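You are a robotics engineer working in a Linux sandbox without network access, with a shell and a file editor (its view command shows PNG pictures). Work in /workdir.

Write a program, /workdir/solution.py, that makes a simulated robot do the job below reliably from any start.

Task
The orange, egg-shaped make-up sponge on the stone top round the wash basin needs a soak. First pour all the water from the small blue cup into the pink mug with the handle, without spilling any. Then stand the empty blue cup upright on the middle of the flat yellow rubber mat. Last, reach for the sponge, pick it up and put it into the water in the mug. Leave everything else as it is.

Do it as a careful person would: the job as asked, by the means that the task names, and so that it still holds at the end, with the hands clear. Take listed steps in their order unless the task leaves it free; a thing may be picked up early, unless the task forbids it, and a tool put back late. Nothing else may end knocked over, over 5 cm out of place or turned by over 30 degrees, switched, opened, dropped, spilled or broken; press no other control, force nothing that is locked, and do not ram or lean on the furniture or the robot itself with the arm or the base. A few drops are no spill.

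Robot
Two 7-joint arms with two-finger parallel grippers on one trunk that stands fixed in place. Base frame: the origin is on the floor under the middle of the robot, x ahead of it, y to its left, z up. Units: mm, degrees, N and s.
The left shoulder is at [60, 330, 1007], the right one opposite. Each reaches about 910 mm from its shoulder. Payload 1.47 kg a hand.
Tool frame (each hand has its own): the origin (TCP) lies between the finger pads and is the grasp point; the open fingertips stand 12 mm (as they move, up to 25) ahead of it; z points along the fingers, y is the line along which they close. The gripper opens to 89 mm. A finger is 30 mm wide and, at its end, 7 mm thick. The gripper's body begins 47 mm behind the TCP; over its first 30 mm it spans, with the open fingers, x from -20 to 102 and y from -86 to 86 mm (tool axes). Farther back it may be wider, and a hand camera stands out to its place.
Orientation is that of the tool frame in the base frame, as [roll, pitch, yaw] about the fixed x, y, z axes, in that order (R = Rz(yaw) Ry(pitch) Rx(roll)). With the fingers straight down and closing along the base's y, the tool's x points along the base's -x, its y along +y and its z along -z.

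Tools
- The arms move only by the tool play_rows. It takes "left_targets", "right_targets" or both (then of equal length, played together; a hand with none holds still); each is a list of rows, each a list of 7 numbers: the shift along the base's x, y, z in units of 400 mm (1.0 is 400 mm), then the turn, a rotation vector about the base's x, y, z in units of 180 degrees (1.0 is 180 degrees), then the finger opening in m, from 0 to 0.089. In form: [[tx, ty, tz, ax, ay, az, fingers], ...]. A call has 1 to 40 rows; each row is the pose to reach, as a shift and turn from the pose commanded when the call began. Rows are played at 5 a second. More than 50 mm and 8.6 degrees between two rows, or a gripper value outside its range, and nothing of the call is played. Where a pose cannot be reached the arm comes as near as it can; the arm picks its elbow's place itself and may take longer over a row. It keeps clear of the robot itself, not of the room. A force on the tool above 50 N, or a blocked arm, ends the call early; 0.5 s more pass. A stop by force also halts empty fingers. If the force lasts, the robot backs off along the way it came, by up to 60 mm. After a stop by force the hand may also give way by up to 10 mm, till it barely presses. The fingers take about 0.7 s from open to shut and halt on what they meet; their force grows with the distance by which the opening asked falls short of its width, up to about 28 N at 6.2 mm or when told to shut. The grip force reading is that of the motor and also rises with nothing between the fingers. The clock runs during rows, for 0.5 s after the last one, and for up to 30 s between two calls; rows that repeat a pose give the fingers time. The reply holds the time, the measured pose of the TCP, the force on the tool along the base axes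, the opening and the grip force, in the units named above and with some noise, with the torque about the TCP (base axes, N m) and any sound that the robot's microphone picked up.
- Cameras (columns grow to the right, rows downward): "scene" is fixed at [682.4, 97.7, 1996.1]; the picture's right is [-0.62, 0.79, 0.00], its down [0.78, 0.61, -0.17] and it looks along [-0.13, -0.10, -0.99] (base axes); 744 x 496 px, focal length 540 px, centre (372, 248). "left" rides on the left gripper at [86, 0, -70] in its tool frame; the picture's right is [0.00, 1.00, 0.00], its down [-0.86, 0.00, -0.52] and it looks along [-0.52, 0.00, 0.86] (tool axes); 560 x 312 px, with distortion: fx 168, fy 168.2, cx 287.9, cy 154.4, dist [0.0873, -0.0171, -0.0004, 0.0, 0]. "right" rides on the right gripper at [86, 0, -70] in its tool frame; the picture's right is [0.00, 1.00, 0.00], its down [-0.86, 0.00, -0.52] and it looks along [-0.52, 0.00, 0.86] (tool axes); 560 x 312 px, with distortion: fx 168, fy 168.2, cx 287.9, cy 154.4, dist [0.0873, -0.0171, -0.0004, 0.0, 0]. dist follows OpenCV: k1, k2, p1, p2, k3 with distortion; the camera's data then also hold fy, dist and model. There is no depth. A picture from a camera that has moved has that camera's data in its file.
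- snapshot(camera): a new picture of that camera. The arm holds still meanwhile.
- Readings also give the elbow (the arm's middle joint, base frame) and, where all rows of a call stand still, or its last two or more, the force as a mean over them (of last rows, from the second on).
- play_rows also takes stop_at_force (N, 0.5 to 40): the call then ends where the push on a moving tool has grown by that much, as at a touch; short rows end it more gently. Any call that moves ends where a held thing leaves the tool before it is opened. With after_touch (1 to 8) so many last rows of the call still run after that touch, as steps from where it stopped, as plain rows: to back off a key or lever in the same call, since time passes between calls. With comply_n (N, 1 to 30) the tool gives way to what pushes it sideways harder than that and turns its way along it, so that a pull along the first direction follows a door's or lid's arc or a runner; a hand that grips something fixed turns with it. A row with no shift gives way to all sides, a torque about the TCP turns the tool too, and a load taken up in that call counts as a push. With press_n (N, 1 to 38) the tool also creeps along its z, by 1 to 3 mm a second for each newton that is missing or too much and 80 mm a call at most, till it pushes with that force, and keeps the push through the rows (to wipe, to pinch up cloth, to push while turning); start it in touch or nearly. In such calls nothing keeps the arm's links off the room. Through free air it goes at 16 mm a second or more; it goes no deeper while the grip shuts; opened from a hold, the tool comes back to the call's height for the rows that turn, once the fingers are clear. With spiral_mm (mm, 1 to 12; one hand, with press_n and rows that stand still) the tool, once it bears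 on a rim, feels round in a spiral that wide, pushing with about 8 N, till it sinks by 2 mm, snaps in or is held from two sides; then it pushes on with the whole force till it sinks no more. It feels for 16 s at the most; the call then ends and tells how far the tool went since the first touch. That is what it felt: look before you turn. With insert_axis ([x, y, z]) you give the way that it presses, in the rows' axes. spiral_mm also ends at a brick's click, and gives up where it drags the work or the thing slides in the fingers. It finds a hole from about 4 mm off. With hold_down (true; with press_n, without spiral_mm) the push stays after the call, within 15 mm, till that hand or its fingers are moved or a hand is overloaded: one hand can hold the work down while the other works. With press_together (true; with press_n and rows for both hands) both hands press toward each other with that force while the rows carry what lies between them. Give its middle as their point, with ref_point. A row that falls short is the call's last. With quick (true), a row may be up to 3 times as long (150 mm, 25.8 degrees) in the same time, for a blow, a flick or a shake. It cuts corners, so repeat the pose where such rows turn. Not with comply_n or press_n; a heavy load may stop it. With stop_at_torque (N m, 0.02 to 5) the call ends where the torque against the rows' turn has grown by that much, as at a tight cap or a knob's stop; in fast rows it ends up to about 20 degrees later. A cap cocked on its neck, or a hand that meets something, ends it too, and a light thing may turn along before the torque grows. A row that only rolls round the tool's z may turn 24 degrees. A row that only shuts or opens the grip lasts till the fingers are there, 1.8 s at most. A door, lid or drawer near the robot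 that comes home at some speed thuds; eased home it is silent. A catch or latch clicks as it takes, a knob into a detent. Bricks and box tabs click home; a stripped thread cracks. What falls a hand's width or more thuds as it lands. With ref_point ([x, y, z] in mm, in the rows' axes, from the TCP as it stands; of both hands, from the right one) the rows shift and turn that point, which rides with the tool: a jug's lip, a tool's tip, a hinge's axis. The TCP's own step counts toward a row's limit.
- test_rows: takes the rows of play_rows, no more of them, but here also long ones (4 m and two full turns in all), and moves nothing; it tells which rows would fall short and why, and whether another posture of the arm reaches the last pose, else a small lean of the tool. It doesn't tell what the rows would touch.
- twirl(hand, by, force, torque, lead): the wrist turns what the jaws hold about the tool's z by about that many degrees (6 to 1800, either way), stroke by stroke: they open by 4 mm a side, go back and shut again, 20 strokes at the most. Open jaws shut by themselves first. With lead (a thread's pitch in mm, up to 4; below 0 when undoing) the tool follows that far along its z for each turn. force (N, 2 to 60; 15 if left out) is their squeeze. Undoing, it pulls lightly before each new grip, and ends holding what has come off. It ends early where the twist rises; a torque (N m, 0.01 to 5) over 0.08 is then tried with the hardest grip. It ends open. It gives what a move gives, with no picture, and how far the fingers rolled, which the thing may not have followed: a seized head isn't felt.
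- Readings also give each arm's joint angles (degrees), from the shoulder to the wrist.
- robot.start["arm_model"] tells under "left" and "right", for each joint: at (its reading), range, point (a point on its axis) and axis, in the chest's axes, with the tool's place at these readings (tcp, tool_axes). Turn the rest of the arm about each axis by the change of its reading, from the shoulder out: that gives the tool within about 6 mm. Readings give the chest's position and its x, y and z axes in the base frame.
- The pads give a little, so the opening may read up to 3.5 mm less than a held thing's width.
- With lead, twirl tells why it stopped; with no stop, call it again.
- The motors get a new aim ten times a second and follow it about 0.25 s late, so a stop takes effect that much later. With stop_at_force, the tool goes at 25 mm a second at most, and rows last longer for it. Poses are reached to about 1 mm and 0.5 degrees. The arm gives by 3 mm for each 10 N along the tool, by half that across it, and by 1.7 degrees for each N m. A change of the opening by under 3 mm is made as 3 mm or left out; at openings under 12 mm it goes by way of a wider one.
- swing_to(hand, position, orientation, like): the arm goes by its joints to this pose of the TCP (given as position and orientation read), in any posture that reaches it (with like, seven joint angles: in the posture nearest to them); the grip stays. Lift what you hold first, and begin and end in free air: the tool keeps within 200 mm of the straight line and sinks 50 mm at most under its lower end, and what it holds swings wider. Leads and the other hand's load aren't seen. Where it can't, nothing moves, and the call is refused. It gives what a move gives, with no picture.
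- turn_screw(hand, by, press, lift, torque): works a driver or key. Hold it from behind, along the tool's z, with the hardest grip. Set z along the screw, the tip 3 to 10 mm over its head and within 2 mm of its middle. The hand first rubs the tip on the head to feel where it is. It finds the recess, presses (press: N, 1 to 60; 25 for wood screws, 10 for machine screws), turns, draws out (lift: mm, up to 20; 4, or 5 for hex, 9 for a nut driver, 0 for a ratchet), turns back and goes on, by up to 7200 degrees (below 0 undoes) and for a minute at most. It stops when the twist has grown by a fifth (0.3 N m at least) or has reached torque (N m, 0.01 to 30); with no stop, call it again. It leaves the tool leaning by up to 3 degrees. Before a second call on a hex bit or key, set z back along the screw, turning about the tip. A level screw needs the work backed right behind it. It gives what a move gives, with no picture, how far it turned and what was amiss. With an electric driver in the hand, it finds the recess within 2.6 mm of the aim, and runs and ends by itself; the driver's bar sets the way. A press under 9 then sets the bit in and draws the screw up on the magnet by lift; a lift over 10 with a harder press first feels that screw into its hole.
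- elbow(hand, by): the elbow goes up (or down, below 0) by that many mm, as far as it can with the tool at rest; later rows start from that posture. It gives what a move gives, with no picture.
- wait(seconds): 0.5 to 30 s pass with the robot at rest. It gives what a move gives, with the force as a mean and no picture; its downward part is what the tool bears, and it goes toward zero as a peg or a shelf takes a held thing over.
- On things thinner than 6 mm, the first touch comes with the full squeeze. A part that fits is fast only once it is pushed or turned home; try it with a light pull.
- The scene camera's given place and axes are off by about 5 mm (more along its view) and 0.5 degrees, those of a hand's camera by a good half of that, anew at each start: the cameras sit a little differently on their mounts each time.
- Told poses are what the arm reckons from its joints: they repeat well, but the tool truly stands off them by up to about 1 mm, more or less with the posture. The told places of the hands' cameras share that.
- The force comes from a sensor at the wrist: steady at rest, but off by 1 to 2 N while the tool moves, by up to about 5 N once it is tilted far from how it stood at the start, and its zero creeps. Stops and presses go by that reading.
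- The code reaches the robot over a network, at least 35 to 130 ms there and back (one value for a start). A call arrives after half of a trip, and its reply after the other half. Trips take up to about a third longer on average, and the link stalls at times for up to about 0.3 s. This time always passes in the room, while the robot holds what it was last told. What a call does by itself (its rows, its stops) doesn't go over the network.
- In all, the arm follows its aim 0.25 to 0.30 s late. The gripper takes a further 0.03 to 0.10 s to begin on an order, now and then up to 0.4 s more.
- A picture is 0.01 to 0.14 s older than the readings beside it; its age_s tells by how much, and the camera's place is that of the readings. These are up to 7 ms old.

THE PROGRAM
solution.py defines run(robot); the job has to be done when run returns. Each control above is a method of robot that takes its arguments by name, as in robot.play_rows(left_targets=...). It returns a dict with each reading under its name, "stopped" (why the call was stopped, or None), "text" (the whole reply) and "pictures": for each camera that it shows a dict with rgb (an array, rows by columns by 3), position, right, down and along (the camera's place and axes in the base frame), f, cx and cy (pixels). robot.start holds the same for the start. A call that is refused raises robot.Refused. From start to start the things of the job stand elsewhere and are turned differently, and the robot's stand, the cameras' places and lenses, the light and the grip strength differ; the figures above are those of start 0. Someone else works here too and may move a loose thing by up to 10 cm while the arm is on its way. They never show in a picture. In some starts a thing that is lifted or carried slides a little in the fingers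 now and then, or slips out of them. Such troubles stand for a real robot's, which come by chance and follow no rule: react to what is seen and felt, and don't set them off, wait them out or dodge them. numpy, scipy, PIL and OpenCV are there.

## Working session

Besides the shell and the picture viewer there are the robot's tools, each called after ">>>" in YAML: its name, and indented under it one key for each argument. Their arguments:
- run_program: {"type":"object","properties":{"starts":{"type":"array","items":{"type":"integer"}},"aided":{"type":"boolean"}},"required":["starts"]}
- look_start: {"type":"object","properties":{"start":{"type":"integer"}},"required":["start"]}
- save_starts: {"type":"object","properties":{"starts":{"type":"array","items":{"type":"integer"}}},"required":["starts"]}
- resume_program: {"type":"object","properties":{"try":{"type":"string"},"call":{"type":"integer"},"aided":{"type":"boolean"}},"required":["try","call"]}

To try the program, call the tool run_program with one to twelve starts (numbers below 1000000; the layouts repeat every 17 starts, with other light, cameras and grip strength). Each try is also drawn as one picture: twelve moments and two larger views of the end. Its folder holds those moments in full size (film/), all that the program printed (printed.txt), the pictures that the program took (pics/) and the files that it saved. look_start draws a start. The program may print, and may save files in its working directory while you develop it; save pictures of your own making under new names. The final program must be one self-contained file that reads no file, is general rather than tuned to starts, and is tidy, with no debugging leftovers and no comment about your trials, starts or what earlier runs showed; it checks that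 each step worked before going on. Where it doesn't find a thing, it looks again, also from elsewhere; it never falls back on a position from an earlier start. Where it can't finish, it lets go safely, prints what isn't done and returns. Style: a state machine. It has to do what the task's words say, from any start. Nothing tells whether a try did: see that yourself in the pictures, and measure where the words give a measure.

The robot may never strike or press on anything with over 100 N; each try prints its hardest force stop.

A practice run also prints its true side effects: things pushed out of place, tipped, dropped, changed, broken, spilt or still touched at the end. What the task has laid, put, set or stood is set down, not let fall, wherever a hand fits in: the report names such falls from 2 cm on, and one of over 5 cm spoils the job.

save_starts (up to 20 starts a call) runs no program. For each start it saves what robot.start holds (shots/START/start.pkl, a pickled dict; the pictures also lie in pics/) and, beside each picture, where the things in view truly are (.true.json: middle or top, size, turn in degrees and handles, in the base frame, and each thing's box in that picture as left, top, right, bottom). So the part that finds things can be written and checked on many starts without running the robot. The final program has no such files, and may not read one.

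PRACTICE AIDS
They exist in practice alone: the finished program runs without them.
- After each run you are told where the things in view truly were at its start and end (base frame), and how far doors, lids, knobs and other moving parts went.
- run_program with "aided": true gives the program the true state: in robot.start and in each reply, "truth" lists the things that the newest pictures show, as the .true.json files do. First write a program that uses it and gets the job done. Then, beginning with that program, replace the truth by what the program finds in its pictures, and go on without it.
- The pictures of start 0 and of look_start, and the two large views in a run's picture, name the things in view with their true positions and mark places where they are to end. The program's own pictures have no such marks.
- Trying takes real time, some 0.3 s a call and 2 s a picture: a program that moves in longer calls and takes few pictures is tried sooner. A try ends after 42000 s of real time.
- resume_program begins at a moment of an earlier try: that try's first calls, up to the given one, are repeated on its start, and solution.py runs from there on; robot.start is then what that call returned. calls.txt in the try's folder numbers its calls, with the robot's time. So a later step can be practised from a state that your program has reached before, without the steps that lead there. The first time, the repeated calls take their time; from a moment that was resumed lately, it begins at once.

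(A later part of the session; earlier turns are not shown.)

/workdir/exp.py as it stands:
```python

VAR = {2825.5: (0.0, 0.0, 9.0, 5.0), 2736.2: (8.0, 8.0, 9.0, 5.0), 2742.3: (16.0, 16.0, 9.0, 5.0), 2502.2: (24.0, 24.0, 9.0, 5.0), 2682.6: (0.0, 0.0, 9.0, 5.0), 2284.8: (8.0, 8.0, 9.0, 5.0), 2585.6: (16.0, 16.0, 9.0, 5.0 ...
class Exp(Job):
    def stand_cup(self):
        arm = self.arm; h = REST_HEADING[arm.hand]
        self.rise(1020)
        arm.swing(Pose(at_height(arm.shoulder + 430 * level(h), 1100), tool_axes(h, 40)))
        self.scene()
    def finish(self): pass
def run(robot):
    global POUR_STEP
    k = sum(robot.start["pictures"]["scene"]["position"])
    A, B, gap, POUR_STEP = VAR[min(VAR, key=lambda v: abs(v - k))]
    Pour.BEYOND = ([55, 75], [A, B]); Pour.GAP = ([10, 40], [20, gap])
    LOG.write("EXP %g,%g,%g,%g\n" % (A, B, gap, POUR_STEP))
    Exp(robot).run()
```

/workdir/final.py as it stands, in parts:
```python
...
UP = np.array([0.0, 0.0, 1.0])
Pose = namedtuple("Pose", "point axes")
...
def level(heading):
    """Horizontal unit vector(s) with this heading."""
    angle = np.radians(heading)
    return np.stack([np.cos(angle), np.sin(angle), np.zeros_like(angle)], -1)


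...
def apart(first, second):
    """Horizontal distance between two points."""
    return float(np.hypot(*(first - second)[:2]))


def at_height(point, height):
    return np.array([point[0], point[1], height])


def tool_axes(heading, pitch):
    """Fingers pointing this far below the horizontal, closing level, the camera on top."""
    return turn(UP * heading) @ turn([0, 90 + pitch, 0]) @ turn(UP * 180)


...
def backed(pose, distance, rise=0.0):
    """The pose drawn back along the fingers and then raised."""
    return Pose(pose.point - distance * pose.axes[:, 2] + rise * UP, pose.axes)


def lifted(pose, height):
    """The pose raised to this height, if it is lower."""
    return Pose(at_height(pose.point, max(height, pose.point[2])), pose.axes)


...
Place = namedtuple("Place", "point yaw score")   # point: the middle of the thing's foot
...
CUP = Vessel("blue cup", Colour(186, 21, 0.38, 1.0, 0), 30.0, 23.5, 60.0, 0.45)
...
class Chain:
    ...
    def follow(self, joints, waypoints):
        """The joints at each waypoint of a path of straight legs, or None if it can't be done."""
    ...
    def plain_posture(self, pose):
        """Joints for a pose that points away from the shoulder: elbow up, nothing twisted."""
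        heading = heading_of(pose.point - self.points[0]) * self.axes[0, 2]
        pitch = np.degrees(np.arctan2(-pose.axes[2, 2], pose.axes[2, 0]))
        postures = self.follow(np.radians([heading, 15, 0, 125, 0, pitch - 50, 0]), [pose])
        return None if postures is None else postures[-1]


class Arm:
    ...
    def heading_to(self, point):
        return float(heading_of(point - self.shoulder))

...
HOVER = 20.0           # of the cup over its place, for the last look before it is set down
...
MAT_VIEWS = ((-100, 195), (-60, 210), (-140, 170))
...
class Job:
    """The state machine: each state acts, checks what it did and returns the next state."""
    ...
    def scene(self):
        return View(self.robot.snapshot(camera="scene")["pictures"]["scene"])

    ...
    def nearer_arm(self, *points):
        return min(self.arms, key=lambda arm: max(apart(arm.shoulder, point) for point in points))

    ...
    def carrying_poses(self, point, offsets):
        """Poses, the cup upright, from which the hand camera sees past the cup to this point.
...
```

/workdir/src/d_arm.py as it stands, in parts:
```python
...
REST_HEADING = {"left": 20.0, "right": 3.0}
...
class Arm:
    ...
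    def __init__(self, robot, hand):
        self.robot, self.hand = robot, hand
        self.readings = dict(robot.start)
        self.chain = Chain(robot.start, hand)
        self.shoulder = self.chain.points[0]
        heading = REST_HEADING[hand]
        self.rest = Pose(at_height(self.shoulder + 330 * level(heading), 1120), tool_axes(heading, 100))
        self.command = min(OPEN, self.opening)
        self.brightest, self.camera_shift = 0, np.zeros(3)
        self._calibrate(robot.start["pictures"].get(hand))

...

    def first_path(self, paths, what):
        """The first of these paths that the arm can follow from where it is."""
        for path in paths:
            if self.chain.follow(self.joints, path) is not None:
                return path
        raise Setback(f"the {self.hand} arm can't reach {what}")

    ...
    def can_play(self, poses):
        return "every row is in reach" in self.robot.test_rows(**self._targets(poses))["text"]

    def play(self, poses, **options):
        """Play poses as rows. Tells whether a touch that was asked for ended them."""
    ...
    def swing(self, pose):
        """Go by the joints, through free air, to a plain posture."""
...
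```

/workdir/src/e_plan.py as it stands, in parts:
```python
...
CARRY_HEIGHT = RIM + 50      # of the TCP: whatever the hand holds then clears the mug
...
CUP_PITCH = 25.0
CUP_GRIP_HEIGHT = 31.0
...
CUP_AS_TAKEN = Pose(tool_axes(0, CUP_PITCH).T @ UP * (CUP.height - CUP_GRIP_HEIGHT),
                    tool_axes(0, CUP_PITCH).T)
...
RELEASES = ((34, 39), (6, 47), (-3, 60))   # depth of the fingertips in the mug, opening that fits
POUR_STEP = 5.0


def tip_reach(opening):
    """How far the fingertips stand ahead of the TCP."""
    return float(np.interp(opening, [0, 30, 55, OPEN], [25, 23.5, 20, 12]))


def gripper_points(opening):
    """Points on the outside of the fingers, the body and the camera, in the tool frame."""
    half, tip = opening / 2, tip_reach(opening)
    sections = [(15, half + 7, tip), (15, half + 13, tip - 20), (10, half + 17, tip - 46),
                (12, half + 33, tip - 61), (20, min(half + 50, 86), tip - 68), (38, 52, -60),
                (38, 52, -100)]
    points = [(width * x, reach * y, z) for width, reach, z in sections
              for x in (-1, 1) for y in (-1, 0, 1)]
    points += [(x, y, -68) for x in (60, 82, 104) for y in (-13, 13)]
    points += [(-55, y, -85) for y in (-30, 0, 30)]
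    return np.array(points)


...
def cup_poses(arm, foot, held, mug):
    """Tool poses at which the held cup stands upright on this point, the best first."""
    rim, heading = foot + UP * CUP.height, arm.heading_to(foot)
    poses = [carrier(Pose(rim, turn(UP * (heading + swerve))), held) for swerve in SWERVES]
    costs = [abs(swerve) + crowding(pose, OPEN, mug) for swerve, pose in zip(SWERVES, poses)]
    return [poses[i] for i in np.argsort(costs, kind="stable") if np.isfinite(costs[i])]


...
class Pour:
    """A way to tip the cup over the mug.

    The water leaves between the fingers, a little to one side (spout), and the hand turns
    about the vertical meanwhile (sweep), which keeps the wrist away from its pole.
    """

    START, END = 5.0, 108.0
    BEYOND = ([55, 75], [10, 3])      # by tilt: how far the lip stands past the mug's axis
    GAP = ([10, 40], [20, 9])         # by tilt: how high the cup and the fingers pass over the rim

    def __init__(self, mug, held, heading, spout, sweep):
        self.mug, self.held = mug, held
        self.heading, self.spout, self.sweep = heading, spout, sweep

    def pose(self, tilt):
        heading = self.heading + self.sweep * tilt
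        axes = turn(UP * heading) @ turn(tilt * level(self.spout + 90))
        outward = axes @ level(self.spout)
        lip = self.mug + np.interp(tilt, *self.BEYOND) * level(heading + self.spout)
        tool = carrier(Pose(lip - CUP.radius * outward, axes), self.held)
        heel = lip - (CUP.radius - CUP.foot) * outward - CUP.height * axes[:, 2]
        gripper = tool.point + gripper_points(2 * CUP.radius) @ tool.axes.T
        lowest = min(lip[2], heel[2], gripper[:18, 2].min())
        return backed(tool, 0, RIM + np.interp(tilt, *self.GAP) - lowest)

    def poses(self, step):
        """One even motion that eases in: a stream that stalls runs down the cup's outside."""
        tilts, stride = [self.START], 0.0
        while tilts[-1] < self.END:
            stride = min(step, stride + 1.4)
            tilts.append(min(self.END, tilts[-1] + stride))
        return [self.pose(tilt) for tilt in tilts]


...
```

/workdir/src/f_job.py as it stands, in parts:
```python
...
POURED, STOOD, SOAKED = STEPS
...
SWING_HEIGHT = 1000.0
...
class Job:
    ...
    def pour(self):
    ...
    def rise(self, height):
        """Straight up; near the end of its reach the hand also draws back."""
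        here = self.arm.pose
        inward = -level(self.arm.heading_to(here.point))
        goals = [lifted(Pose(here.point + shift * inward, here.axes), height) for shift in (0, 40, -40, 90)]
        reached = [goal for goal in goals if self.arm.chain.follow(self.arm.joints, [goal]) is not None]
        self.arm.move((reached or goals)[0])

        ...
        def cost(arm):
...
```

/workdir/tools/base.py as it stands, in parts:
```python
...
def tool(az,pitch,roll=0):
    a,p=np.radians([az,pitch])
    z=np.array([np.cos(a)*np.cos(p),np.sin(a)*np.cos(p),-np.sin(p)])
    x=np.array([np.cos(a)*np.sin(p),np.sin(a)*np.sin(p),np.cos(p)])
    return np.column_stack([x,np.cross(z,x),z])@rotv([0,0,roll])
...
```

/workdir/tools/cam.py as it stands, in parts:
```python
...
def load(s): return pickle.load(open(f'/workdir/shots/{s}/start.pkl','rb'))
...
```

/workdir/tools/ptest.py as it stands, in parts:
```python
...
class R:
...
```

```bash
cd /workdir && cat src/f_job.py; cat tools/brief.sh; cat tools/debug.py
```

```text
# ---------------------------------------------------------------- the job

STEPS = ("pour the water into the mug", "stand the cup on the mat", "put the sponge into the mug")
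POURED, STOOD, SOAKED = STEPS
STANDOFF = 70.0        # along the fingers, for the last look before a grasp
HOVER = 20.0           # of the cup over its place, for the last look before it is set down
SWING_HEIGHT = 1000.0
MUG_VIEWS = ((-80, -105), (-80, 105), (-130, -70))
MAT_VIEWS = ((-100, 195), (-60, 210), (-140, 170))
TRIES = 5              # setbacks in one state before the job is given up


class Job:
    """The state machine: each state acts, checks what it did and returns the next state."""

    def __init__(self, robot):
        self.robot = robot
        self.arms = self.left, self.right = Arm(robot, "left"), Arm(robot, "right")
        self.arm = self.right       # the arm at work
        self.holding = None         # the thing in its fingers
        self.held = CUP_AS_TAKEN    # how the cup sits in them
        self.places = {}            # the best knowledge of where the things are
        self.overhead = {}          # where the scene camera saw them last
        self.done = set()
        self.setbacks = Counter()

    def run(self):
        state, visits = self.begin, Counter()
        while state is not None:
            visits[state] += 1
            try:
                state = state()
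            except (Setback, self.robot.Refused) as trouble:
                print(f"{state.__name__}: {trouble}")
                self.setbacks[state] += 1
                state = None if self.setbacks[state] >= TRIES else self.recover
            if visits[state] >= 4 * TRIES:
                state = None
        self.finish()

    # ------------------------------------------------------------ states

    def begin(self):
        for arm in self.arms:
            arm.swing(arm.rest)
        return self.choose

    def choose(self):
        """With both hands empty and at rest, pick the next step and the arm for it."""
        scene = self.scene()
        mug, mat, cup = (self.locate(thing, scene) for thing in (MUG, MAT, CUP))
        if POURED not in self.done:
            self.arm = self.pouring_arm(cup.point, mug.point, mat.point)
            return self.take_cup
        if apart(cup.point, mat.point) > 18:
            self.done.discard(STOOD)
        if STOOD not in self.done:
            self.arm = self.nearer_arm(mat.point)
            return self.take_cup
        if SOAKED in self.done or self.sponge_is_in_mug(scene):
            self.done.add(SOAKED)
            return None
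        self.arm = self.nearer_arm(self.locate(SPONGE, scene).point, mug.point)
        return self.take_sponge

    def take_cup(self):
        arm = self.arm
        self.hover(CUP, pitch=40, short=60)
        self.close_in(CUP, lambda cup: cup_poses(arm, cup.point, CUP_AS_TAKEN, self.places[MUG]))
        arm.grip(2 * CUP.radius + 1)
        arm.grip(CUP_SQUEEZED)
        self.holding, self.held = CUP, CUP_AS_TAKEN
        self.check_cup()
        arm.move(backed(arm.pose, 0, 25), speed=60)
        self.check_cup()
        return self.stand_cup if POURED in self.done else self.pour

    def pour(self):
        arm = self.arm
        self.track(MUG, lambda mug: self.carrying_poses(mug, MUG_VIEWS))
        self.check_cup()
        for _, pour in plan_pours(arm, arm.joints, self.places[MUG].point, self.held)[:3]:
            arm.move(pour.pose(pour.START), speed=120)
            if arm.can_play(pour.poses(step=POUR_STEP)):
                break
        else:
            return self.put_cup_back
        if not self.is_still_there(MUG) or self.check_cup(arm.look()) > 4:
            return self.pour
        arm.play(pour.poses(step=POUR_STEP))
        arm.wait(2)
        arm.play(pour.poses(step=6)[::-1])
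        view = arm.look()
        self.check_cup(view)
        if water_shows(view, compose(arm.pose, self.held)):
            raise Setback("there is water left in the cup")
        self.done.add(POURED)
        return self.stand_cup

    def put_cup_back(self):
        """Set the cup down where it was, for the other hand."""
        self.bring_cup_over(self.places[CUP].point)
        self.set_cup_down()
        self.park()
        return self.choose

    def stand_cup(self):
        if self.arm is not self.nearer_arm(self.places[MAT].point):
            return self.put_cup_back
        mat = self.track(MAT, lambda mat: self.carrying_poses(mat, MAT_VIEWS))
        self.bring_cup_over(mat.point + UP * MAT.height)
        if not self.is_still_there(MAT):
            return self.stand_cup
        self.set_cup_down()
        if self.find(CUP, self.arm.look(), near=mat.point, within=12) is None:
            raise Setback("the cup doesn't stand on the middle of the mat")
        self.done.add(STOOD)
        self.park()
        return self.choose

    def take_sponge(self):
        arm = self.arm
        self.hover(SPONGE, pitch=60, short=90)
        arm.grip(SPONGE_OPENING)
        self.close_in(SPONGE, lambda sponge: sponge_poses(arm, sponge, self.places[MUG]))
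        arm.grip(SPONGE_SQUEEZED)
        self.holding = SPONGE
        arm.move(backed(arm.pose, STANDOFF), speed=80)
        self.check_sponge(arm.look())
        return self.soak

    def soak(self):
        arm = self.arm
        mug = self.track(MUG, self.poses_over_mug).point
        self.check_sponge(arm.look())
        axes = arm.pose.axes
        mouth = Pose(at_height(mug, RIM), axes)
        for depth, opening in RELEASES:
            arm.move(backed(mouth, 0, tip_reach(SPONGE_SQUEEZED) + 25), speed=60)
            arm.move(backed(mouth, tip_reach(opening) - depth), speed=25, stop_at_force=3)
            arm.grip(opening)
            arm.wait(0.7)
            arm.grip(SPONGE_SQUEEZED)
            arm.move(backed(mouth, 0, tip_reach(SPONGE_SQUEEZED) + 25), speed=60)
            if not self.sponge_is_held(arm.look()):
                break
        else:
            raise Setback("the sponge doesn't leave the fingers")
        self.holding = None
        self.check_soaked()
        self.done.add(SOAKED)
        self.park()
        return self.choose

    def recover(self):
        """After a setback, go on with what is in the hand, or begin the step anew."""
        arm = self.arm
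        arm.wait(1)
        if self.holding is CUP and self.cup_is_gripped():
            self.rise(CARRY_HEIGHT)
            return self.stand_cup if POURED in self.done else self.pour
        if self.holding is SPONGE and self.sponge_is_held(arm.look()):
            self.rise(CARRY_HEIGHT)
            return self.soak
        self.holding = None
        self.park()
        return self.begin

    def finish(self):
        """Let go of what is still held where it came from, and say what isn't done."""
        try:
            if self.holding is CUP:
                self.put_cup_back()
            elif self.holding is SPONGE:
                self.put_sponge_back()
            elif len(self.done) < len(STEPS):
                self.park()
        except (Setback, self.robot.Refused) as trouble:
            print(f"finish: {trouble}")
        for step in STEPS:
            print(f"{'done' if step in self.done else 'NOT DONE'}: {step}")

    # ------------------------------------------------------------ looking

    def scene(self):
        return View(self.robot.snapshot(camera="scene")["pictures"]["scene"])

    def find(self, thing, view, **where):
        """A thing's place in this view, standing on the top or on the mat, or None."""
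        place = view.find(thing, TOP, **where)
        if thing is CUP and place is not None and MAT.covers(self.places[MAT], place.point):
            return view.find(thing, TOP + MAT.height, **where)
        return place

    def note(self, thing, place, view):
        if thing is MUG:
            place = place._replace(yaw=handle_heading(view, place.point))
        self.places[thing] = place
        return place

    def locate(self, thing, scene):
        """Find a thing anywhere on the top; what the scene camera misses, the hands look for."""
        place = self.overhead[thing] = self.find(thing, scene)
        if place is not None:
            return self.note(thing, place, scene)
        for arm, heading in ((self.left, -5), (self.right, 10), (self.left, -35), (self.right, 35)):
            arm.swing(Pose(at_height(arm.shoulder + 560 * level(heading), 1080), tool_axes(heading, 45)))
            view = arm.look()
            place = self.find(thing, view)
            arm.swing(arm.rest)
            if place is not None:
                return self.note(thing, place, view)
        raise Setback(f"the {thing.name} is nowhere to be seen")

    def inspect(self, thing):
        """Find a thing with the hand camera, and tell how far it is from where it was thought."""
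        before = self.places[thing]
        place = self.find(thing, self.arm.look(), near=before.point)
        if place is None:
            place = self.find(thing, self.scene())
            if place is None or apart(place.point, before.point) < 25:
                raise Setback(f"the {thing.name} doesn't show in the hand camera")
        if thing is MUG:
            place = place._replace(yaw=before.yaw if apart(place.point, before.point) < 25 else None)
        self.places[thing] = place
        return apart(place.point, before.point)

    def is_still_there(self, thing):
        """Whether the scene camera shows a thing under the hand as it did at its last look."""
        before = self.overhead[thing]
        now = self.overhead[thing] = self.find(thing, self.scene(), near=self.places[thing].point)
        if now is None or before is None:
            return now is before
        return apart(now.point, before.point) < 6

    def cup_is_gripped(self):
        return self.arm.opening > CUP_SQUEEZED + 0.8 and self.arm.squeeze > 3

    def check_cup(self, view=None):
        """See how the cup sits in the fingers now; tells how far it has slid."""
        held = cup_in_hand(view or self.arm.look(), self.arm.pose, self.held)
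        if held is None or not self.cup_is_gripped():
            raise Setback("the cup isn't in the hand as it should be")
        slide, self.held = span(self.held, held)[0], held
        return slide

    def sponge_is_held(self, view):
        between_tips = backed(self.arm.pose, -SPONGE_AHEAD).point
        return share_with_colour(view, SPONGE.colour, between_tips, 10) > 0.4

    def check_sponge(self, view):
        if not self.sponge_is_held(view):
            raise Setback("the sponge isn't in the hand")

    def sponge_is_in_mug(self, view):
        mouth = at_height(self.places[MUG].point, RIM)
        return share_with_colour(view, SPONGE.colour, mouth, MUG.bore - 8) > 0.12

    def check_soaked(self):
        """Look straight down into the mug."""
        arm, eye = self.arm, at_height(self.places[MUG].point, RIM + 155)
        turns = [tool_axes(arm.heading_to(eye), pitch) for pitch in (60, 45, 30)]
        arm.move(*self.way_to([Pose(eye - axes @ CAMERA, axes) for axes in turns], "the mug"))
        if not self.sponge_is_in_mug(arm.look()):
            raise Setback("the sponge doesn't show in the mug")

    # ------------------------------------------------------------ moving

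    def way_to(self, goals, what, then=lambda goal: []):
        """A path over the mug's height to the first goal in reach, with what is to follow."""
        here = self.arm.pose

        def path(goal):
            if apart(here.point, goal.point) < 30:
                return [goal, *then(goal)]
            return [lifted(here, CARRY_HEIGHT), lifted(goal, CARRY_HEIGHT), goal, *then(goal)]

        return self.arm.first_path(map(path, goals), what)

    def rise(self, height):
        """Straight up; near the end of its reach the hand also draws back."""
        here = self.arm.pose
        inward = -level(self.arm.heading_to(here.point))
        goals = [lifted(Pose(here.point + shift * inward, here.axes), height) for shift in (0, 40, -40, 90)]
        reached = [goal for goal in goals if self.arm.chain.follow(self.arm.joints, [goal]) is not None]
        self.arm.move((reached or goals)[0])

    def park(self):
        self.rise(SWING_HEIGHT)
        self.arm.grip(OPEN)
        self.arm.swing(self.arm.rest)

    def hover(self, thing, pitch, short):
        """Swing the empty hand to a place above and short of the thing, and look at it."""
        arm, point = self.arm, self.places[thing].point
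        heading, reach = arm.heading_to(point), np.clip(apart(point, arm.shoulder) - short, 500, 700)
        arm.swing(Pose(at_height(arm.shoulder + reach * level(heading), SWING_HEIGHT),
                       tool_axes(heading, pitch)))
        self.inspect(thing)

    def track(self, thing, viewpoints):
        """Go and look at a thing until it is seen where it was expected."""
        for _ in range(TRIES):
            self.arm.move(*self.way_to(viewpoints(self.places[thing].point), f"the {thing.name}"),
                          speed=150)
            if self.inspect(thing) < 25:
                return self.places[thing]
        raise Setback(f"the {thing.name} doesn't stay in one place")

    def close_in(self, thing, grasps):
        """Bring the open fingers round a thing, following it if it is moved meanwhile."""
        arm = self.arm
        for _ in range(TRIES):
            before = self.places[thing]
            *way, grasp = self.way_to([backed(grasp, STANDOFF) for grasp in grasps(before)],
                                      f"the {thing.name}", lambda goal: [backed(goal, -STANDOFF)])
            arm.move(*way)
            if self.inspect(thing) > 10:
                continue
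            grasp = Pose(grasp.point + self.places[thing].point - before.point, grasp.axes)
            arm.move(backed(grasp, STANDOFF), grasp, speed=90)
            try:
                if self.inspect(thing) < 7:
                    return
            except Setback:
                arm.move(backed(grasp, STANDOFF))
                raise
            arm.move(backed(grasp, STANDOFF))
        raise Setback(f"the {thing.name} doesn't stay in one place")

    def nearer_arm(self, *points):
        return min(self.arms, key=lambda arm: max(apart(arm.shoulder, point) for point in points))

    def pouring_arm(self, cup, mug, mat):
        """The arm that serves the mat if it pours with ease, or else the one that pours better."""
        def cost(arm):
            grasp = Pose(cup + UP * CUP_GRIP_HEIGHT, tool_axes(arm.heading_to(cup), CUP_PITCH))
            heading = arm.heading_to(mug)
            ready = arm.chain.plain_posture(Pose(
                at_height(arm.shoulder + 550 * level(heading), CARRY_HEIGHT),
                tool_axes(heading, CUP_PITCH)))
            if ready is None or arm.chain.plain_posture(grasp) is None:
                return np.inf
            plans = [plan_pours(arm, ready, mug + error * level(heading), CUP_AS_TAKEN)
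                     for error in (-15, 25)]
            return max(plan[0][0] if plan else 10 for plan in plans)

        arm = self.nearer_arm(mat)
        return arm if cost(arm) < 2.0 else min(self.arms, key=cost)

    def carrying_poses(self, point, offsets):
        """Poses, the cup upright, from which the hand camera sees past the cup to this point.

        The offsets, ahead and to the left of the point, take turns after setbacks.
        """
        ahead, aside = offsets[sum(self.setbacks.values()) % len(offsets)]
        heading = self.arm.heading_to(point) + np.degrees(aside / apart(point, self.arm.shoulder))
        turns = [turn(UP * (heading + swerve)) for swerve in SWERVES]
        return [Pose(at_height(point + axes @ [ahead, aside, 0], CARRY_HEIGHT), axes @ self.held.axes.T)
                for axes in turns]

    def poses_over_mug(self, mug):
        heading = self.arm.heading_to(mug)
        mouths = [Pose(at_height(mug, RIM), tool_axes(heading, 90 - lean)) for lean in range(0, 50, 5)]
        return [backed(mouth, 70) for mouth in mouths]

    def bring_cup_over(self, foot):
        """Hold the cup upright, a little above this point."""
        self.check_cup()
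        for _ in range(TRIES):
            goals = cup_poses(self.arm, foot, self.held, self.places[MUG])
            *way, _, _ = self.way_to([backed(goal, 0, HOVER) for goal in goals], "the cup's place",
                                     lambda goal: [backed(goal, 0, -HOVER), backed(goal, 80, -HOVER)])
            self.arm.move(*way, speed=150)
            if self.check_cup() < 3:
                return
        raise Setback("the cup keeps sliding in the fingers")

    def set_cup_down(self):
        """Lower the cup till it is borne, let go and draw back."""
        arm = self.arm
        if not arm.move(backed(arm.pose, 0, -HOVER - 10), speed=20, stop_at_force=3):
            raise Setback("nothing bears the cup")
        arm.grip(OPEN)
        self.holding = None
        arm.move(backed(arm.pose, 80), speed=120)

    def put_sponge_back(self):
        arm = self.arm
        goals = sponge_poses(arm, self.places[SPONGE], self.places[MUG])
        *way, down = self.way_to([backed(goal, STANDOFF) for goal in goals], "the sponge's place",
                                 lambda goal: [backed(goal, -STANDOFF)])
        arm.move(*way)
        arm.move(down, speed=25, stop_at_force=3)
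        arm.grip(SPONGE_OPENING)
        self.holding = None
        arm.move(backed(arm.pose, STANDOFF))
        self.park()


def run(robot):
    Job(robot).run()
#!/bin/bash
# compact view of the logs of a run_program call
for d in "$@"; do echo "== $d"; python3 - $d <<'PY'
import sys,re
L=open(sys.argv[1]+'/log.txt').read().splitlines(); out=[]
for l in L:
    l=l.strip()
    if l.startswith('held'):
        m=re.match(r'held d\[(.*?)\] tilt (\S+) slide (\S+) open (\S+) (\S+)',l); d=list(map(float,m[1].split()))
        if float(m[3])>2 or abs(float(m[2]))>7: out.append('held(%.0f,%.0f,%.0f t%s o%s)'%(*d,m[2],m[4]))
    elif l.startswith('plan_pours'): 
        if out and out[-1].startswith('pour['): out.pop()
        out.append('pour['+l[11:]+']')
    elif l.startswith('END'): out.append(l[4:].replace(' (left)','/L').replace(' (right)','/R').rsplit(' t',1)[0]+';')
    elif l.startswith('find') and (l.endswith('None') or float(l.rsplit(' s',1)[1])<0.5): out.append(re.sub(r'\[.*\] yaw \S+ ','',l[5:]).replace('pink ','').replace('blue ','').replace('yellow ','').replace(': ',':').replace(' ','-'))
    elif l.startswith('share'): out.append('sh'+l.split()[1])
    elif l.startswith('CANNOT') or l.startswith('water_shows True'): out.append(l)
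print(' '.join(out))
PY
done


# ---- development logging (not part of the final program)
np.set_printoptions(precision=1, suppress=True, linewidth=200)
def _wrap(cls, name, fmt):
    old = getattr(cls, name)
    def new(self, *a, **k):
        r = old(self, *a, **k)
        t = fmt(self, a, k, r)
        if t: LOG.write(t + "\n"); LOG.flush()
        return r
    new.__name__ = name
    setattr(cls, name, new)
LOG = open("log.txt", "w")
_wrap(View, "find", lambda s, a, k, r: "   find %s %s: %s" % (a[0].name, "scene" if s.focal[0] > 300 else "hand", r and "%s yaw %.0f s%.2f" % (r.point[:2], r.yaw, r.score)))
_wrap(Arm, "grip", lambda s, a, k, r: "   grip %.0f -> %.1f %.1fN at %s F%s" % (a[0], s.opening, s.squeeze, s.pose.point, s._reading("force")))
_wrap(Arm, "move", lambda s, a, k, r: "   move t%.0f %s q%s %s" % (s.readings["time"], s.pose.point, np.degrees(s.joints).round().astype(int), "TOUCH" if r else ""))
_wrap(Arm, "_calibrate", lambda s, a, k, r: "   cal %s %s" % (s.hand, s.camera_shift) if s.opening > 87 else None)
_wrap(Job, "check_cup", lambda s, a, k, r: "   held d%s tilt %.1f slide %.1f open %.1f %.0fN" % (CUP_AS_TAKEN.axes.T @ (s.held.point - CUP_AS_TAKEN.point), LEAN[1], r, s.arm.opening, s.arm.squeeze))
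_wrap(Job, "note", lambda s, a, k, r: "   handle %s" % r.yaw if a[0] is MUG else None)
for _n in "begin choose take_cup pour put_cup_back stand_cup take_sponge soak recover".split():
    _wrap(Job, _n, lambda s, a, k, r, _n=_n: "END %s (%s) t%.0f" % (_n, s.arm.hand, s.arm.readings["time"]))
def _fn(name, fmt):
    old = globals()[name]
    def new(*a):
        r = old(*a); LOG.write("   %s %s\n" % (name, fmt(r))); LOG.flush(); return r
    globals()[name] = new
_fn("plan_pours", lambda r: r and "%d: %.2f h%.0f %d %.1f" % (len(r), r[0][0], r[0][1].heading, r[0][1].spout, r[0][1].sweep))
_wrap(Arm, "can_play", lambda s, a, k, r: None if r else "   CANNOT PLAY")
_old_cih = cup_in_hand
def cup_in_hand(view, tool, expected):
    pose = _old_cih(view, tool, expected)
    if pose is not None:
        light, ring, best = np.log(view.value + 10), level(np.arange(0, 360, 6.0)), []
        for t in np.arange(-40, 41, 2.0):
            rim = compose(tool, Pose(pose.point, turn([0, t, 0]) @ pose.axes))
            for r in (18, 19, 20, 21, 22, 23):
                a, b = view.sample(light, (np.array([r - 1.2, r + 1.2])[:, None, None] * ring - UP * 58) @ rim.axes.T + rim.point)
                best.append((abs(np.clip(a - b, -.15, .15).mean()), t))
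        LEAN[:] = max(best)
    return pose
LEAN = [0, 0]
_fn("share_with_colour", lambda r: "%.2f" % r)
_fn("water_shows", str)
```

```bash
cd /workdir && ls runs | tail -30; grep -n -A40 "END take_cup" runs/017_start1001/log.txt | cut -c1-170 | head -70; cat runs/017_start1001/printed.txt
```

```text
016_start183
016_start184
016_start185
016_start186
016_start192
016_start193
016_start207
017_start1000
017_start1001
017_start1002
017_start1003
017_start1004
017_start1005
017_start1006
017_start1007
017_start1008
017_start1009
017_start1010
017_start1016
018_start1007
019_start1000
019_start1002
019_start1004
019_start1005
019_start1007
019_start1009
019_start175
019_start178
019_start190
019_start193
24:END take_cup (right) t23
25-   move t28 [604.2  65.4 968.2] q[ 30  24   8 123   6 -33  -7] 
26-   find pink mug hand: [587.8 206.9] yaw 0 s0.86
27-   held d[ 0.2 -0.3 -3.6] tilt 4.0 slide 3.1 open 57.6 28N
28-   plan_pours 59: 0.88 h75 28 0.3
29-   move t32 [597.7 167.3 975.8] q[-18  70  76  95 -56  15 -19] 
30-   find pink mug scene: [605.8 197.6] yaw 0 s0.49
31-   held d[ 0.7 -0.3 -3.6] tilt 2.0 slide 0.6 open 57.6 28N
32-   held d[ 1.8 -0.4 -1.8] tilt 2.0 slide 2.0 open 57.1 27N
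33-   water_shows False
34-END pour (right) t45
35-   move t51 [ 416.3 -286.   968.5] q[-65 -16  32 173 -70 -64  25] 
36-   find yellow mat hand: [ 574.5 -409.9] yaw 176 s0.79
37-   held d[ 3.8 -0.4 -1.4] tilt 0.0 slide 2.0 open 55.6 23N
38-   move t53 [ 416.4 -285.8  968.6] q[-65 -16  32 173 -70 -64  25] 
39-END recover (right) t53
40-   move t54 [ 419.6 -255.3  969.5] q[-61 -17  35 173 -65 -64  25] 
41-   find yellow mat hand: [ 576.1 -409.5] yaw 175 s0.88
42-   held d[ 3.3 -0.8 -1.2] tilt 0.0 slide 0.7 open 55.6 24N
43-   move t56 [ 419.7 -255.8  969.5] q[-61 -17  35 173 -65 -64  25] 
44-END recover (right) t56
45-   move t58 [ 359.2 -369.7  968.6] q[ -78    1   17  158 -110  -70   23] 
46-   find yellow mat hand: [ 575.7 -409.5] yaw 175 s0.75
47-   held d[ 3.9  0.  -1.9] tilt -2.0 slide 1.2 open 55.6 24N
48-   move t64 [ 572.5 -406.5  860.7] q[-110  -52  122  147   39  -31   36] 
49-   held d[ 3.9  0.1 -3.1] tilt 2.0 slide 1.2 open 55.3 16N
50-   find yellow mat scene: [ 593.9 -414.4] yaw 174 s0.56
51-   move t67 [ 572.9 -406.9  840.7] q[-112  -55  126  146   39  -33   39] TOUCH
52-   grip 89 -> 88.7 0.1N at [ 572.9 -406.9  840.7] F[-0.1, 0.8, 0.5]
53-   move t71 [ 516.  -361.2  874.3] q[-87 -53 116 155  53 -24  34] 
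54-   cal right [ 5.  -1.9 -4.3]
55-   find blue cup hand: [ 578.2 -409.3] yaw 0 s0.67
56-   find blue cup hand: [ 574.9 -406.7] yaw 0 s0.59
57-   move t73 [ 515.8 -360.9 1000.4] q[-65 -60  84 155  52   1  20] 
58-   grip 89 -> 88.7 0.2N at [ 515.8 -361.1 1000.1] F[-0.2, 0.7, 0.1]
59-END stand_cup (right) t77
60-   find pink mug scene: [605.9 197.9] yaw 0 s0.81
61-   handle 78.0
62-   find yellow mat scene: [ 591.8 -415.7] yaw 175 s0.84
63-   find blue cup scene: [ 593.3 -415.1] yaw 0 s0.70
64-   find blue cup scene: [ 592.6 -412.6] yaw 0 s0.65
stand_cup: the right arm can't reach the cup's place
stand_cup: the right arm can't reach the cup's place
done: pour the water into the mug
done: stand the cup on the mat
done: put the sponge into the mug
```

```bash
cd /workdir && cat tools/ptest.py; cat tools/wet4.py; cat tools/mkexp.py
```

```text
import sys,pickle,time,glob,json; sys.path.insert(0,'/workdir/tools')
exec(''.join(open(f).read() for f in sorted(glob.glob('/workdir/src/[a-f]_*.py'))))
np.set_printoptions(precision=1,suppress=True,linewidth=200)
class R:
    def __init__(s,n): s.start=pickle.load(open('/workdir/shots/%d/start.pkl'%n,'rb'))
def arms(n=0):
    r=R(n); return Arm(r,'left'),Arm(r,'right')
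# scene difference round the mug, after the pour
import sys; sys.path.insert(0,'/workdir/tools')
from mugset import *
def crop(f,m,r=120,step=1.2):
    p=loadpic(f); v=View(p); x,y=np.meshgrid(np.arange(r,-r,-step),np.arange(r,-r,-step),indexing='ij')
    return v.sample(p['rgb'].astype(np.float32),np.stack([m[0]+x-30,m[1]+y-15,0*x+TOP],-1))
ims=[]
for run in sys.argv[1:]:
    fs=sorted(glob.glob(run+'/pics/*scene.png')); log=open(run+'/log.txt').read()
    if 'water_shows' not in log: continue
    m=View(loadpic(fs[1])).find(MUG).point
    a,b=(crop(f,m) for f in (fs[1],fs[-1]))
    im=np.clip(128+5*cv2.GaussianBlur(b-a*np.median(b/(a+1)),(0,0),1.3),0,255).astype(np.uint8)
    pl=re.findall(r'plan_pours? (?:\d+: )?(.*)',log.split('water_shows')[0])[-1]
    e=re.findall(r'EXP (.*)',log)
    if e: cv2.putText(im,e[0],(2,195),0,.5,(255,255,0),1)
    cv2.putText(im,run.split('start')[-1]+' '+pl,(2,12),0,.4,(255,0,0),1); ims.append(im)
while len(ims)%7: ims.append(ims[0]*0)
Image.fromarray(np.vstack([np.hstack(ims[i:i+7]) for i in range(0,len(ims),7)])).save('view/a.png')
# usage: mkexp.py start:A,B,gap,step ...   (starts that were run before)
import sys,glob,json
D={}
for a in sys.argv[1:]:
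    s,p=a.split(':'); f=sorted(glob.glob('/workdir/runs/*_start%s/pics/000_scene.json'%s))[0]
    D[round(sum(json.load(open(f))['position']),1)]=tuple(map(float,p.split(',')))
open('/workdir/exp.py','w').write('''
VAR = %r
class Exp(Job):
    def stand_cup(self):
        arm = self.arm; h = REST_HEADING[arm.hand]
        self.rise(1020)
        arm.swing(Pose(at_height(arm.shoulder + 430 * level(h), 1100), tool_axes(h, 40)))
        self.scene()
    def finish(self): pass
def run(robot):
    global POUR_STEP
    k = sum(robot.start["pictures"]["scene"]["position"])
    A, B, gap, POUR_STEP = VAR[min(VAR, key=lambda v: abs(v - k))]
    Pour.BEYOND = ([55, 75], [A, B]); Pour.GAP = ([10, 40], [20, gap])
    LOG.write("EXP %%g,%%g,%%g,%%g\\n" %% (A, B, gap, POUR_STEP))
    Exp(robot).run()
'''%D)
```

```bash
cd /workdir && ls shots | tr '\n' ' '; ls shots/0 shots/0/pics; python3 - <<'E'
import json,glob
for n in range(17):
    fs=glob.glob('shots/%d/pics/*scene.true.json'%n)
    if not fs: continue
    t=json.load(open(fs[0]))
    if n==0: print(str(t)[:1500])
E
```

```text
0 1 10 11 12 13 14 15 16 2 3 4 5 6 7 8 9 shots/0:
pics
start.pkl

shots/0/pics:
000_left.json
000_left.png
000_left.true.json
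000_right.json
000_right.png
000_right.true.json
000_scene.json
000_scene.png
000_scene.true.json
{'time_s': 0.0, 'things': [{'name': 'dosing cup', 'centre': [566.0, -34.0, 834.0], 'size': [60.0, 57.0, 60.0], 'yaw': -104.0, 'tilt': 0, 'foot_top_z': [804.0, 864.0], 'box': [346, 237, 374, 266]}, {'name': 'pink tooth mug', 'centre': [579.0, 220.0, 862.0], 'size': [117.0, 78.0, 115.0], 'yaw': 135.0, 'tilt': 0, 'foot_top_z': [804.0, 919.0], 'handles': [[542.0, 256.0, 870.0]], 'box': [423, 311, 481, 351]}, {'name': 'silicone soap mat', 'centre': [637.0, -341.0, 806.0], 'size': [190.0, 150.0, 4.0], 'yaw': 90.0, 'tilt': 0, 'foot_top_z': [804.0, 808.0], 'box': [183, 149, 288, 249]}, {'name': 'make-up sponge', 'centre': [697.0, 348.0, 821.0], 'corners': [[717.0, 343.0, 821.0], [697.0, 372.0, 821.0], [676.0, 356.0, 827.0], [696.0, 325.0, 819.0]], 'top_z': 838.0, 'box': [454, 402, 477, 422]}]}
```

```bash
cd /workdir && cat > tools/lay.py <<'E'
import json,glob
import numpy as np
def layout(n):
    t=json.load(open(glob.glob('/workdir/shots/%d/pics/*scene.true.json'%n)[0]))['things']
    g=lambda k:[x for x in t if k in x['name']][0]
    return {k:np.array(g(k)['centre'][:2]+[804.]) for k in ('cup','mug','mat','sponge')}
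if __name__=='__main__':
    for n in range(17): print(n,{k:tuple(v[:2].astype(int).tolist()) for k,v in layout(n).items()})
E
python3 tools/lay.py
cat > tools/mattest.py <<'E'
exec(open('/workdir/tools/ptest.py').read())
from lay import layout
job=Job(R(0)); rng=np.random.default_rng(0)
for n in range(17):
    L=layout(n); res=[]
    for k in range(7):
        d=np.zeros(3) if k==0 else 100*level(rng.uniform(0,360))
        mat=L['mat']+d
        if mat[0]<565: mat[0]=565
        arm=job.arm=job.nearer_arm(mat); h=arm.heading_to(mat)
        q=arm.chain.plain_posture(Pose(at_height(arm.shoulder+550*level(h+15),1030),tool_axes(h+15,CUP_PITCH)))
        s=''
        for v in range(3):
            job.setbacks=Counter({1:v}); ok='-'
            for g in job.carrying_poses(mat,MAT_VIEWS):
                p=arm.chain.follow(q,[g])
                if p is not None:
                    ok='v'
                    for i,goal in enumerate(cup_poses(arm,mat+4*UP,CUP_AS_TAKEN,Place(L['mug'],None,1))):
                        hov=backed(goal,0,HOVER)
                        if arm.chain.follow(p[-1],[lifted(hov,CARRY_HEIGHT),hov,goal,backed(goal,80)]) is not None: ok=str(i); break
                    break
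            s+=ok
        res.append('%d:%s'%(apart(mat,arm.shoulder),s))
    print(n,' '.join(res))
E
python3 tools/mattest.py
```

```text
0 {'cup': (566, -34), 'mug': (579, 220), 'mat': (637, -341), 'sponge': (697, 348)}
1 {'cup': (566, -88), 'mug': (671, 195), 'mat': (590, -400), 'sponge': (860, 277)}
2 {'cup': (565, -3), 'mug': (630, 340), 'mat': (590, -350), 'sponge': (780, 393)}
3 {'cup': (727, -378), 'mug': (551, -92), 'mat': (590, -400), 'sponge': (780, 348)}
4 {'cup': (544, -209), 'mug': (558, 84), 'mat': (625, -373), 'sponge': (847, 273)}
5 {'cup': (551, -85), 'mug': (632, 190), 'mat': (594, -302), 'sponge': (795, 294)}
6 {'cup': (557, -45), 'mug': (578, 105), 'mat': (573, -308), 'sponge': (669, 223)}
7 {'cup': (522, -182), 'mug': (592, 108), 'mat': (590, -400), 'sponge': (793, 232)}
8 {'cup': (567, -61), 'mug': (581, 154), 'mat': (586, -302), 'sponge': (686, 400)}
9 {'cup': (546, -140), 'mug': (543, -13), 'mat': (577, -359), 'sponge': (866, 257)}
10 {'cup': (572, 12), 'mug': (633, 177), 'mat': (636, -338), 'sponge': (795, 288)}
11 {'cup': (569, -180), 'mug': (547, -6), 'mat': (574, -403), 'sponge': (868, 356)}
12 {'cup': (564, -111), 'mug': (572, 290), 'mat': (590, -300), 'sponge': (706, 287)}
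13 {'cup': (559, -73), 'mug': (714, 194), 'mat': (590, -400), 'sponge': (761, 351)}
14 {'cup': (579, -199), 'mug': (562, 103), 'mat': (590, -350), 'sponge': (722, 326)}
15 {'cup': (571, -172), 'mug': (594, 224), 'mat': (576, -410), 'sponge': (733, 286)}
16 {'cup': (572, 11), 'mug': (559, 175), 'mat': (590, -300), 'sponge': (702, 318)}
0 577:000 519:000 571:000 673:000 676:000 624:000 665:000
1 534:000 522:000 544:000 514:000 631:000 592:000 633:000
2 530:000 600:000 627:000 530:000 579:000 602:000 507:000
3 534:000 505:000 505:000 630:000 601:000 529:000 526:000
4 566:000 516:000 505:000 666:000 666:000 542:000 521:000
5 534:000 509:000 513:000 608:000 521:000 505:000 519:000
6 513:000 506:000 591:000 604:000 514:000 505:000 517:000
7 534:000 520:000 505:000 505:000 621:000 545:000 524:000
8 526:000 617:000 578:000 553:000 547:000 598:000 622:000
9 517:000 508:000 578:000 505:000 559:000 533:000 611:000
10 576:000 507:000 614:000 661:000 508:000 552:000 537:000
11 519:000 545:000 617:000 505:000 592:000 525:000 615:000
12 530:000 509:000 626:000 505:000 510:000 506:000 630:000
13 534:000 633:000 507:000 561:000 509:000 512:000 577:000
14 530:000 506:000 533:000 519:000 624:000 606:000 530:000
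15 522:000 618:000 622:000 619:000 601:000 622:000 621:000
16 530:000 599:000 628:000 608:000 577:000 506:000 556:000
```

```bash
cd /workdir && python3 - <<'E'
import re
def sub(f,a,b):
    s=open(f).read(); assert s.count(a)==1,(f,a,s.count(a)); open(f,'w').write(s.replace(a,b))
e='src/e_plan.py'
sub(e,'''def gripper_points(opening):
    """Points on the outside of the fingers, the body and the camera, in the tool frame."""
    half, tip = opening / 2, tip_reach(opening)
    sections = [(15, half + 7, tip), (15, half + 13, tip - 20), (10, half + 17, tip - 46),
                (12, half + 33, tip - 61), (20, min(half + 50, 86), tip - 68), (38, 52, -60),
                (38, 52, -100)]
    points = [(width * x, reach * y, z) for width, reach, z in sections
              for x in (-1, 1) for y in (-1, 0, 1)]
    points += [(x, y, -68) for x in (60, 82, 104) for y in (-13, 13)]
    points += [(-55, y, -85) for y in (-30, 0, 30)]
    return np.array(points)
''','''def section_points(*sections):
    """Points round rectangles, each given by its half sides along x and y and by its z."""
    return np.array([(width * x, reach * y, z) for width, reach, z in sections
                     for x in (-1, 1) for y in (-1, 0, 1)])


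def finger_points(opening):
    """Points on the outside of the fingers, in the tool frame."""
    half, tip = opening / 2, tip_reach(opening)
    return section_points((15, half + 7, tip), (15, half + 13, tip - 20), (10, half + 17, tip - 46))


def gripper_points(opening):
    """Points on the outside of the fingers, the body and the camera, in the tool frame."""
    half, tip = opening / 2, tip_reach(opening)
    body = section_points((12, half + 33, tip - 61), (20, min(half + 50, 86), tip - 68),
                          (38, 52, -60), (38, 52, -100))
    camera = [(x, y, -68) for x in (60, 82, 104) for y in (-13, 13)]
    back = [(-55, y, -85) for y in (-30, 0, 30)]
    return np.vstack([finger_points(opening), body, camera, back])
''')
sub(e,'''        gripper = tool.point + gripper_points(2 * CUP.radius) @ tool.axes.T
        lowest = min(lip[2], heel[2], gripper[:18, 2].min())
''','''        fingers = tool.point + finger_points(2 * CUP.radius) @ tool.axes.T
        lowest = min(lip[2], heel[2], fingers[:, 2].min())
''')
sub(e,'''    START, END = 5.0, 108.0
    BEYOND = ([55, 75], [10, 3])      # by tilt: how far the lip stands past the mug's axis
''','''    START, END = 5.0, 108.0           # tilts of the cup
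    STRIDE = 5.0                      # of the tilt, for each row
    BEYOND = ([55, 75], [10, 6])      # by tilt: how far the lip stands past the mug's axis
''')
sub(e,'''POUR_STEP = 5.0
''','')
sub(e,'''    def poses(self, step):
        """One even motion that eases in: a stream that stalls runs down the cup's outside."""
''','''    def poses(self):
        """One even motion that eases in: a slow stream runs down the cup's outside."""
''')
sub(e,"stride = min(step, stride + 1.4)","stride = min(self.STRIDE, stride + 1.4)")
f='src/f_job.py'
sub(f,"if arm.can_play(pour.poses(step=POUR_STEP)):","if arm.can_play(pour.poses()):")
sub(f,"arm.play(pour.poses(step=POUR_STEP))","arm.play(pour.poses())")
sub(f,"arm.play(pour.poses(step=6)[::-1])","arm.play(pour.poses()[::-1])")
sub(f,'''        self.done.add(POURED)
        return self.stand_cup
''','''        self.done.add(POURED)
        self.untwist()
        return self.stand_cup
''')
sub(f,'''    def hover(self, thing, pitch, short):
''','''    def untwist(self):
        """Swing the empty cup to where the arm has a plain posture."""
        arm = self.arm
        self.rise(SWING_HEIGHT + CUP_GRIP_HEIGHT)
        arm.swing(arm.stretched_to(arm.pose.point, 550, SWING_HEIGHT + CUP_GRIP_HEIGHT, CUP_PITCH))

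    def hover(self, thing, pitch, short):
''')
sub(f,'''        heading, reach = arm.heading_to(point), np.clip(apart(point, arm.shoulder) - short, 500, 700)
        arm.swing(Pose(at_height(arm.shoulder + reach * level(heading), SWING_HEIGHT),
                       tool_axes(heading, pitch)))
''','''        reach = np.clip(apart(point, arm.shoulder) - short, 500, 700)
        arm.swing(arm.pointing(arm.heading_to(point), reach, SWING_HEIGHT, pitch))
''')
sub(f,'''        arm = self.arm
        self.rise(SWING_HEIGHT + CUP_GRIP_HEIGHT)
        arm.swing(arm.stretched_to(arm.pose.point, 550, SWING_HEIGHT + CUP_GRIP_HEIGHT, CUP_PITCH))
''','''        arm, height = self.arm, SWING_HEIGHT + CUP_GRIP_HEIGHT
        self.rise(height)
        arm.swing(arm.pointing(arm.heading_to(arm.pose.point), 550, height, CUP_PITCH))
''')
sub(f,'''        for arm, heading in ((self.left, -5), (self.right, 10), (self.left, -35), (self.right, 35)):
            arm.swing(Pose(at_height(arm.shoulder + 560 * level(heading), 1080), tool_axes(heading, 45)))
''','''        for arm, heading in zip(itertools.cycle(self.arms), SEARCH_HEADINGS):
            arm.swing(arm.pointing(heading, 560, 1080, 45))
''')
sub(f,'''TRIES = 5 ''','''SEARCH_HEADINGS = (-5, 10, -35, 35)    # of the left and the right arm in turn
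TRIES = 5 ''')
sub(f,'''            ready = arm.chain.plain_posture(Pose(
                at_height(arm.shoulder + 550 * level(heading), CARRY_HEIGHT),
                tool_axes(heading, CUP_PITCH)))
''','''            ready = arm.chain.plain_posture(arm.pointing(heading, 550, CARRY_HEIGHT, CUP_PITCH))
''')
sub(f,'''        arm = self.nearer_arm(mat)
        return arm if cost(arm) < 2.0 else min(self.arms, key=cost)
''','''        return min(self.arms, key=lambda arm: (max(2.0, cost(arm)), apart(arm.shoulder, mat)))
''')
d='src/d_arm.py'
sub(d,'''        heading = REST_HEADING[hand]
        self.rest = Pose(at_height(self.shoulder + 330 * level(heading), 1120), tool_axes(heading, 100))
''','''        self.rest = self.pointing(REST_HEADING[hand], 330, 1120, 100)
''')
sub(d,'''    def first_path(self''','''    def pointing(self, heading, reach, height, pitch):
        """A pose this far from the shoulder, with the fingers heading away from it."""
        point = at_height(self.shoulder + reach * level(heading), height)
        return Pose(point, tool_axes(heading, pitch))

    def first_path(self''')
E
awk 'length>100{print FILENAME":"FNR": "$0}' src/*.py
```

```text
src/b_vision.py:89:             edge, outward = thing.outline(point[None] + [*change[:2], 0], yaw + change[2:], self.eye)
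src/b_vision.py:177:         return np.all(np.abs(level(place.yaw + np.array([0, 90])) @ (point - place.point)) < self.size / 2)
src/c_hand_vision.py:31:     shift = view.fit_edges(-brightness, lambda shift: (edge - shift, outward), guess, 20, (3, 2.5, 2.5))
src/c_hand_vision.py:47:     inside, outside = view.sample(view.mask(CUP.colour), outline(point)[0] + [[[-3]], [[3]]] * outward)
src/d_arm.py:42:         low, high = np.minimum(self.limits[0], joints - 0.01), np.maximum(self.limits[1], joints + 0.01)
src/f_job.py:227:             place = place._replace(yaw=before.yaw if apart(place.point, before.point) < 25 else None)
src/f_job.py:287:         goals = [lifted(Pose(here.point + shift * inward, here.axes), height) for shift in (0, 40, -40, 90)]
src/f_job.py:288:         reached = [goal for goal in goals if self.arm.chain.follow(self.arm.joints, [goal]) is not None]
src/f_job.py:364:         return [Pose(at_height(point + axes @ [ahead, aside, 0], CARRY_HEIGHT), axes @ self.held.axes.T)
src/f_job.py:369:         mouths = [Pose(at_height(mug, RIM), tool_axes(heading, 90 - lean)) for lean in range(0, 50, 5)]
src/f_job.py:378:                                      lambda goal: [backed(goal, 0, -HOVER), backed(goal, 80, -HOVER)])
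```

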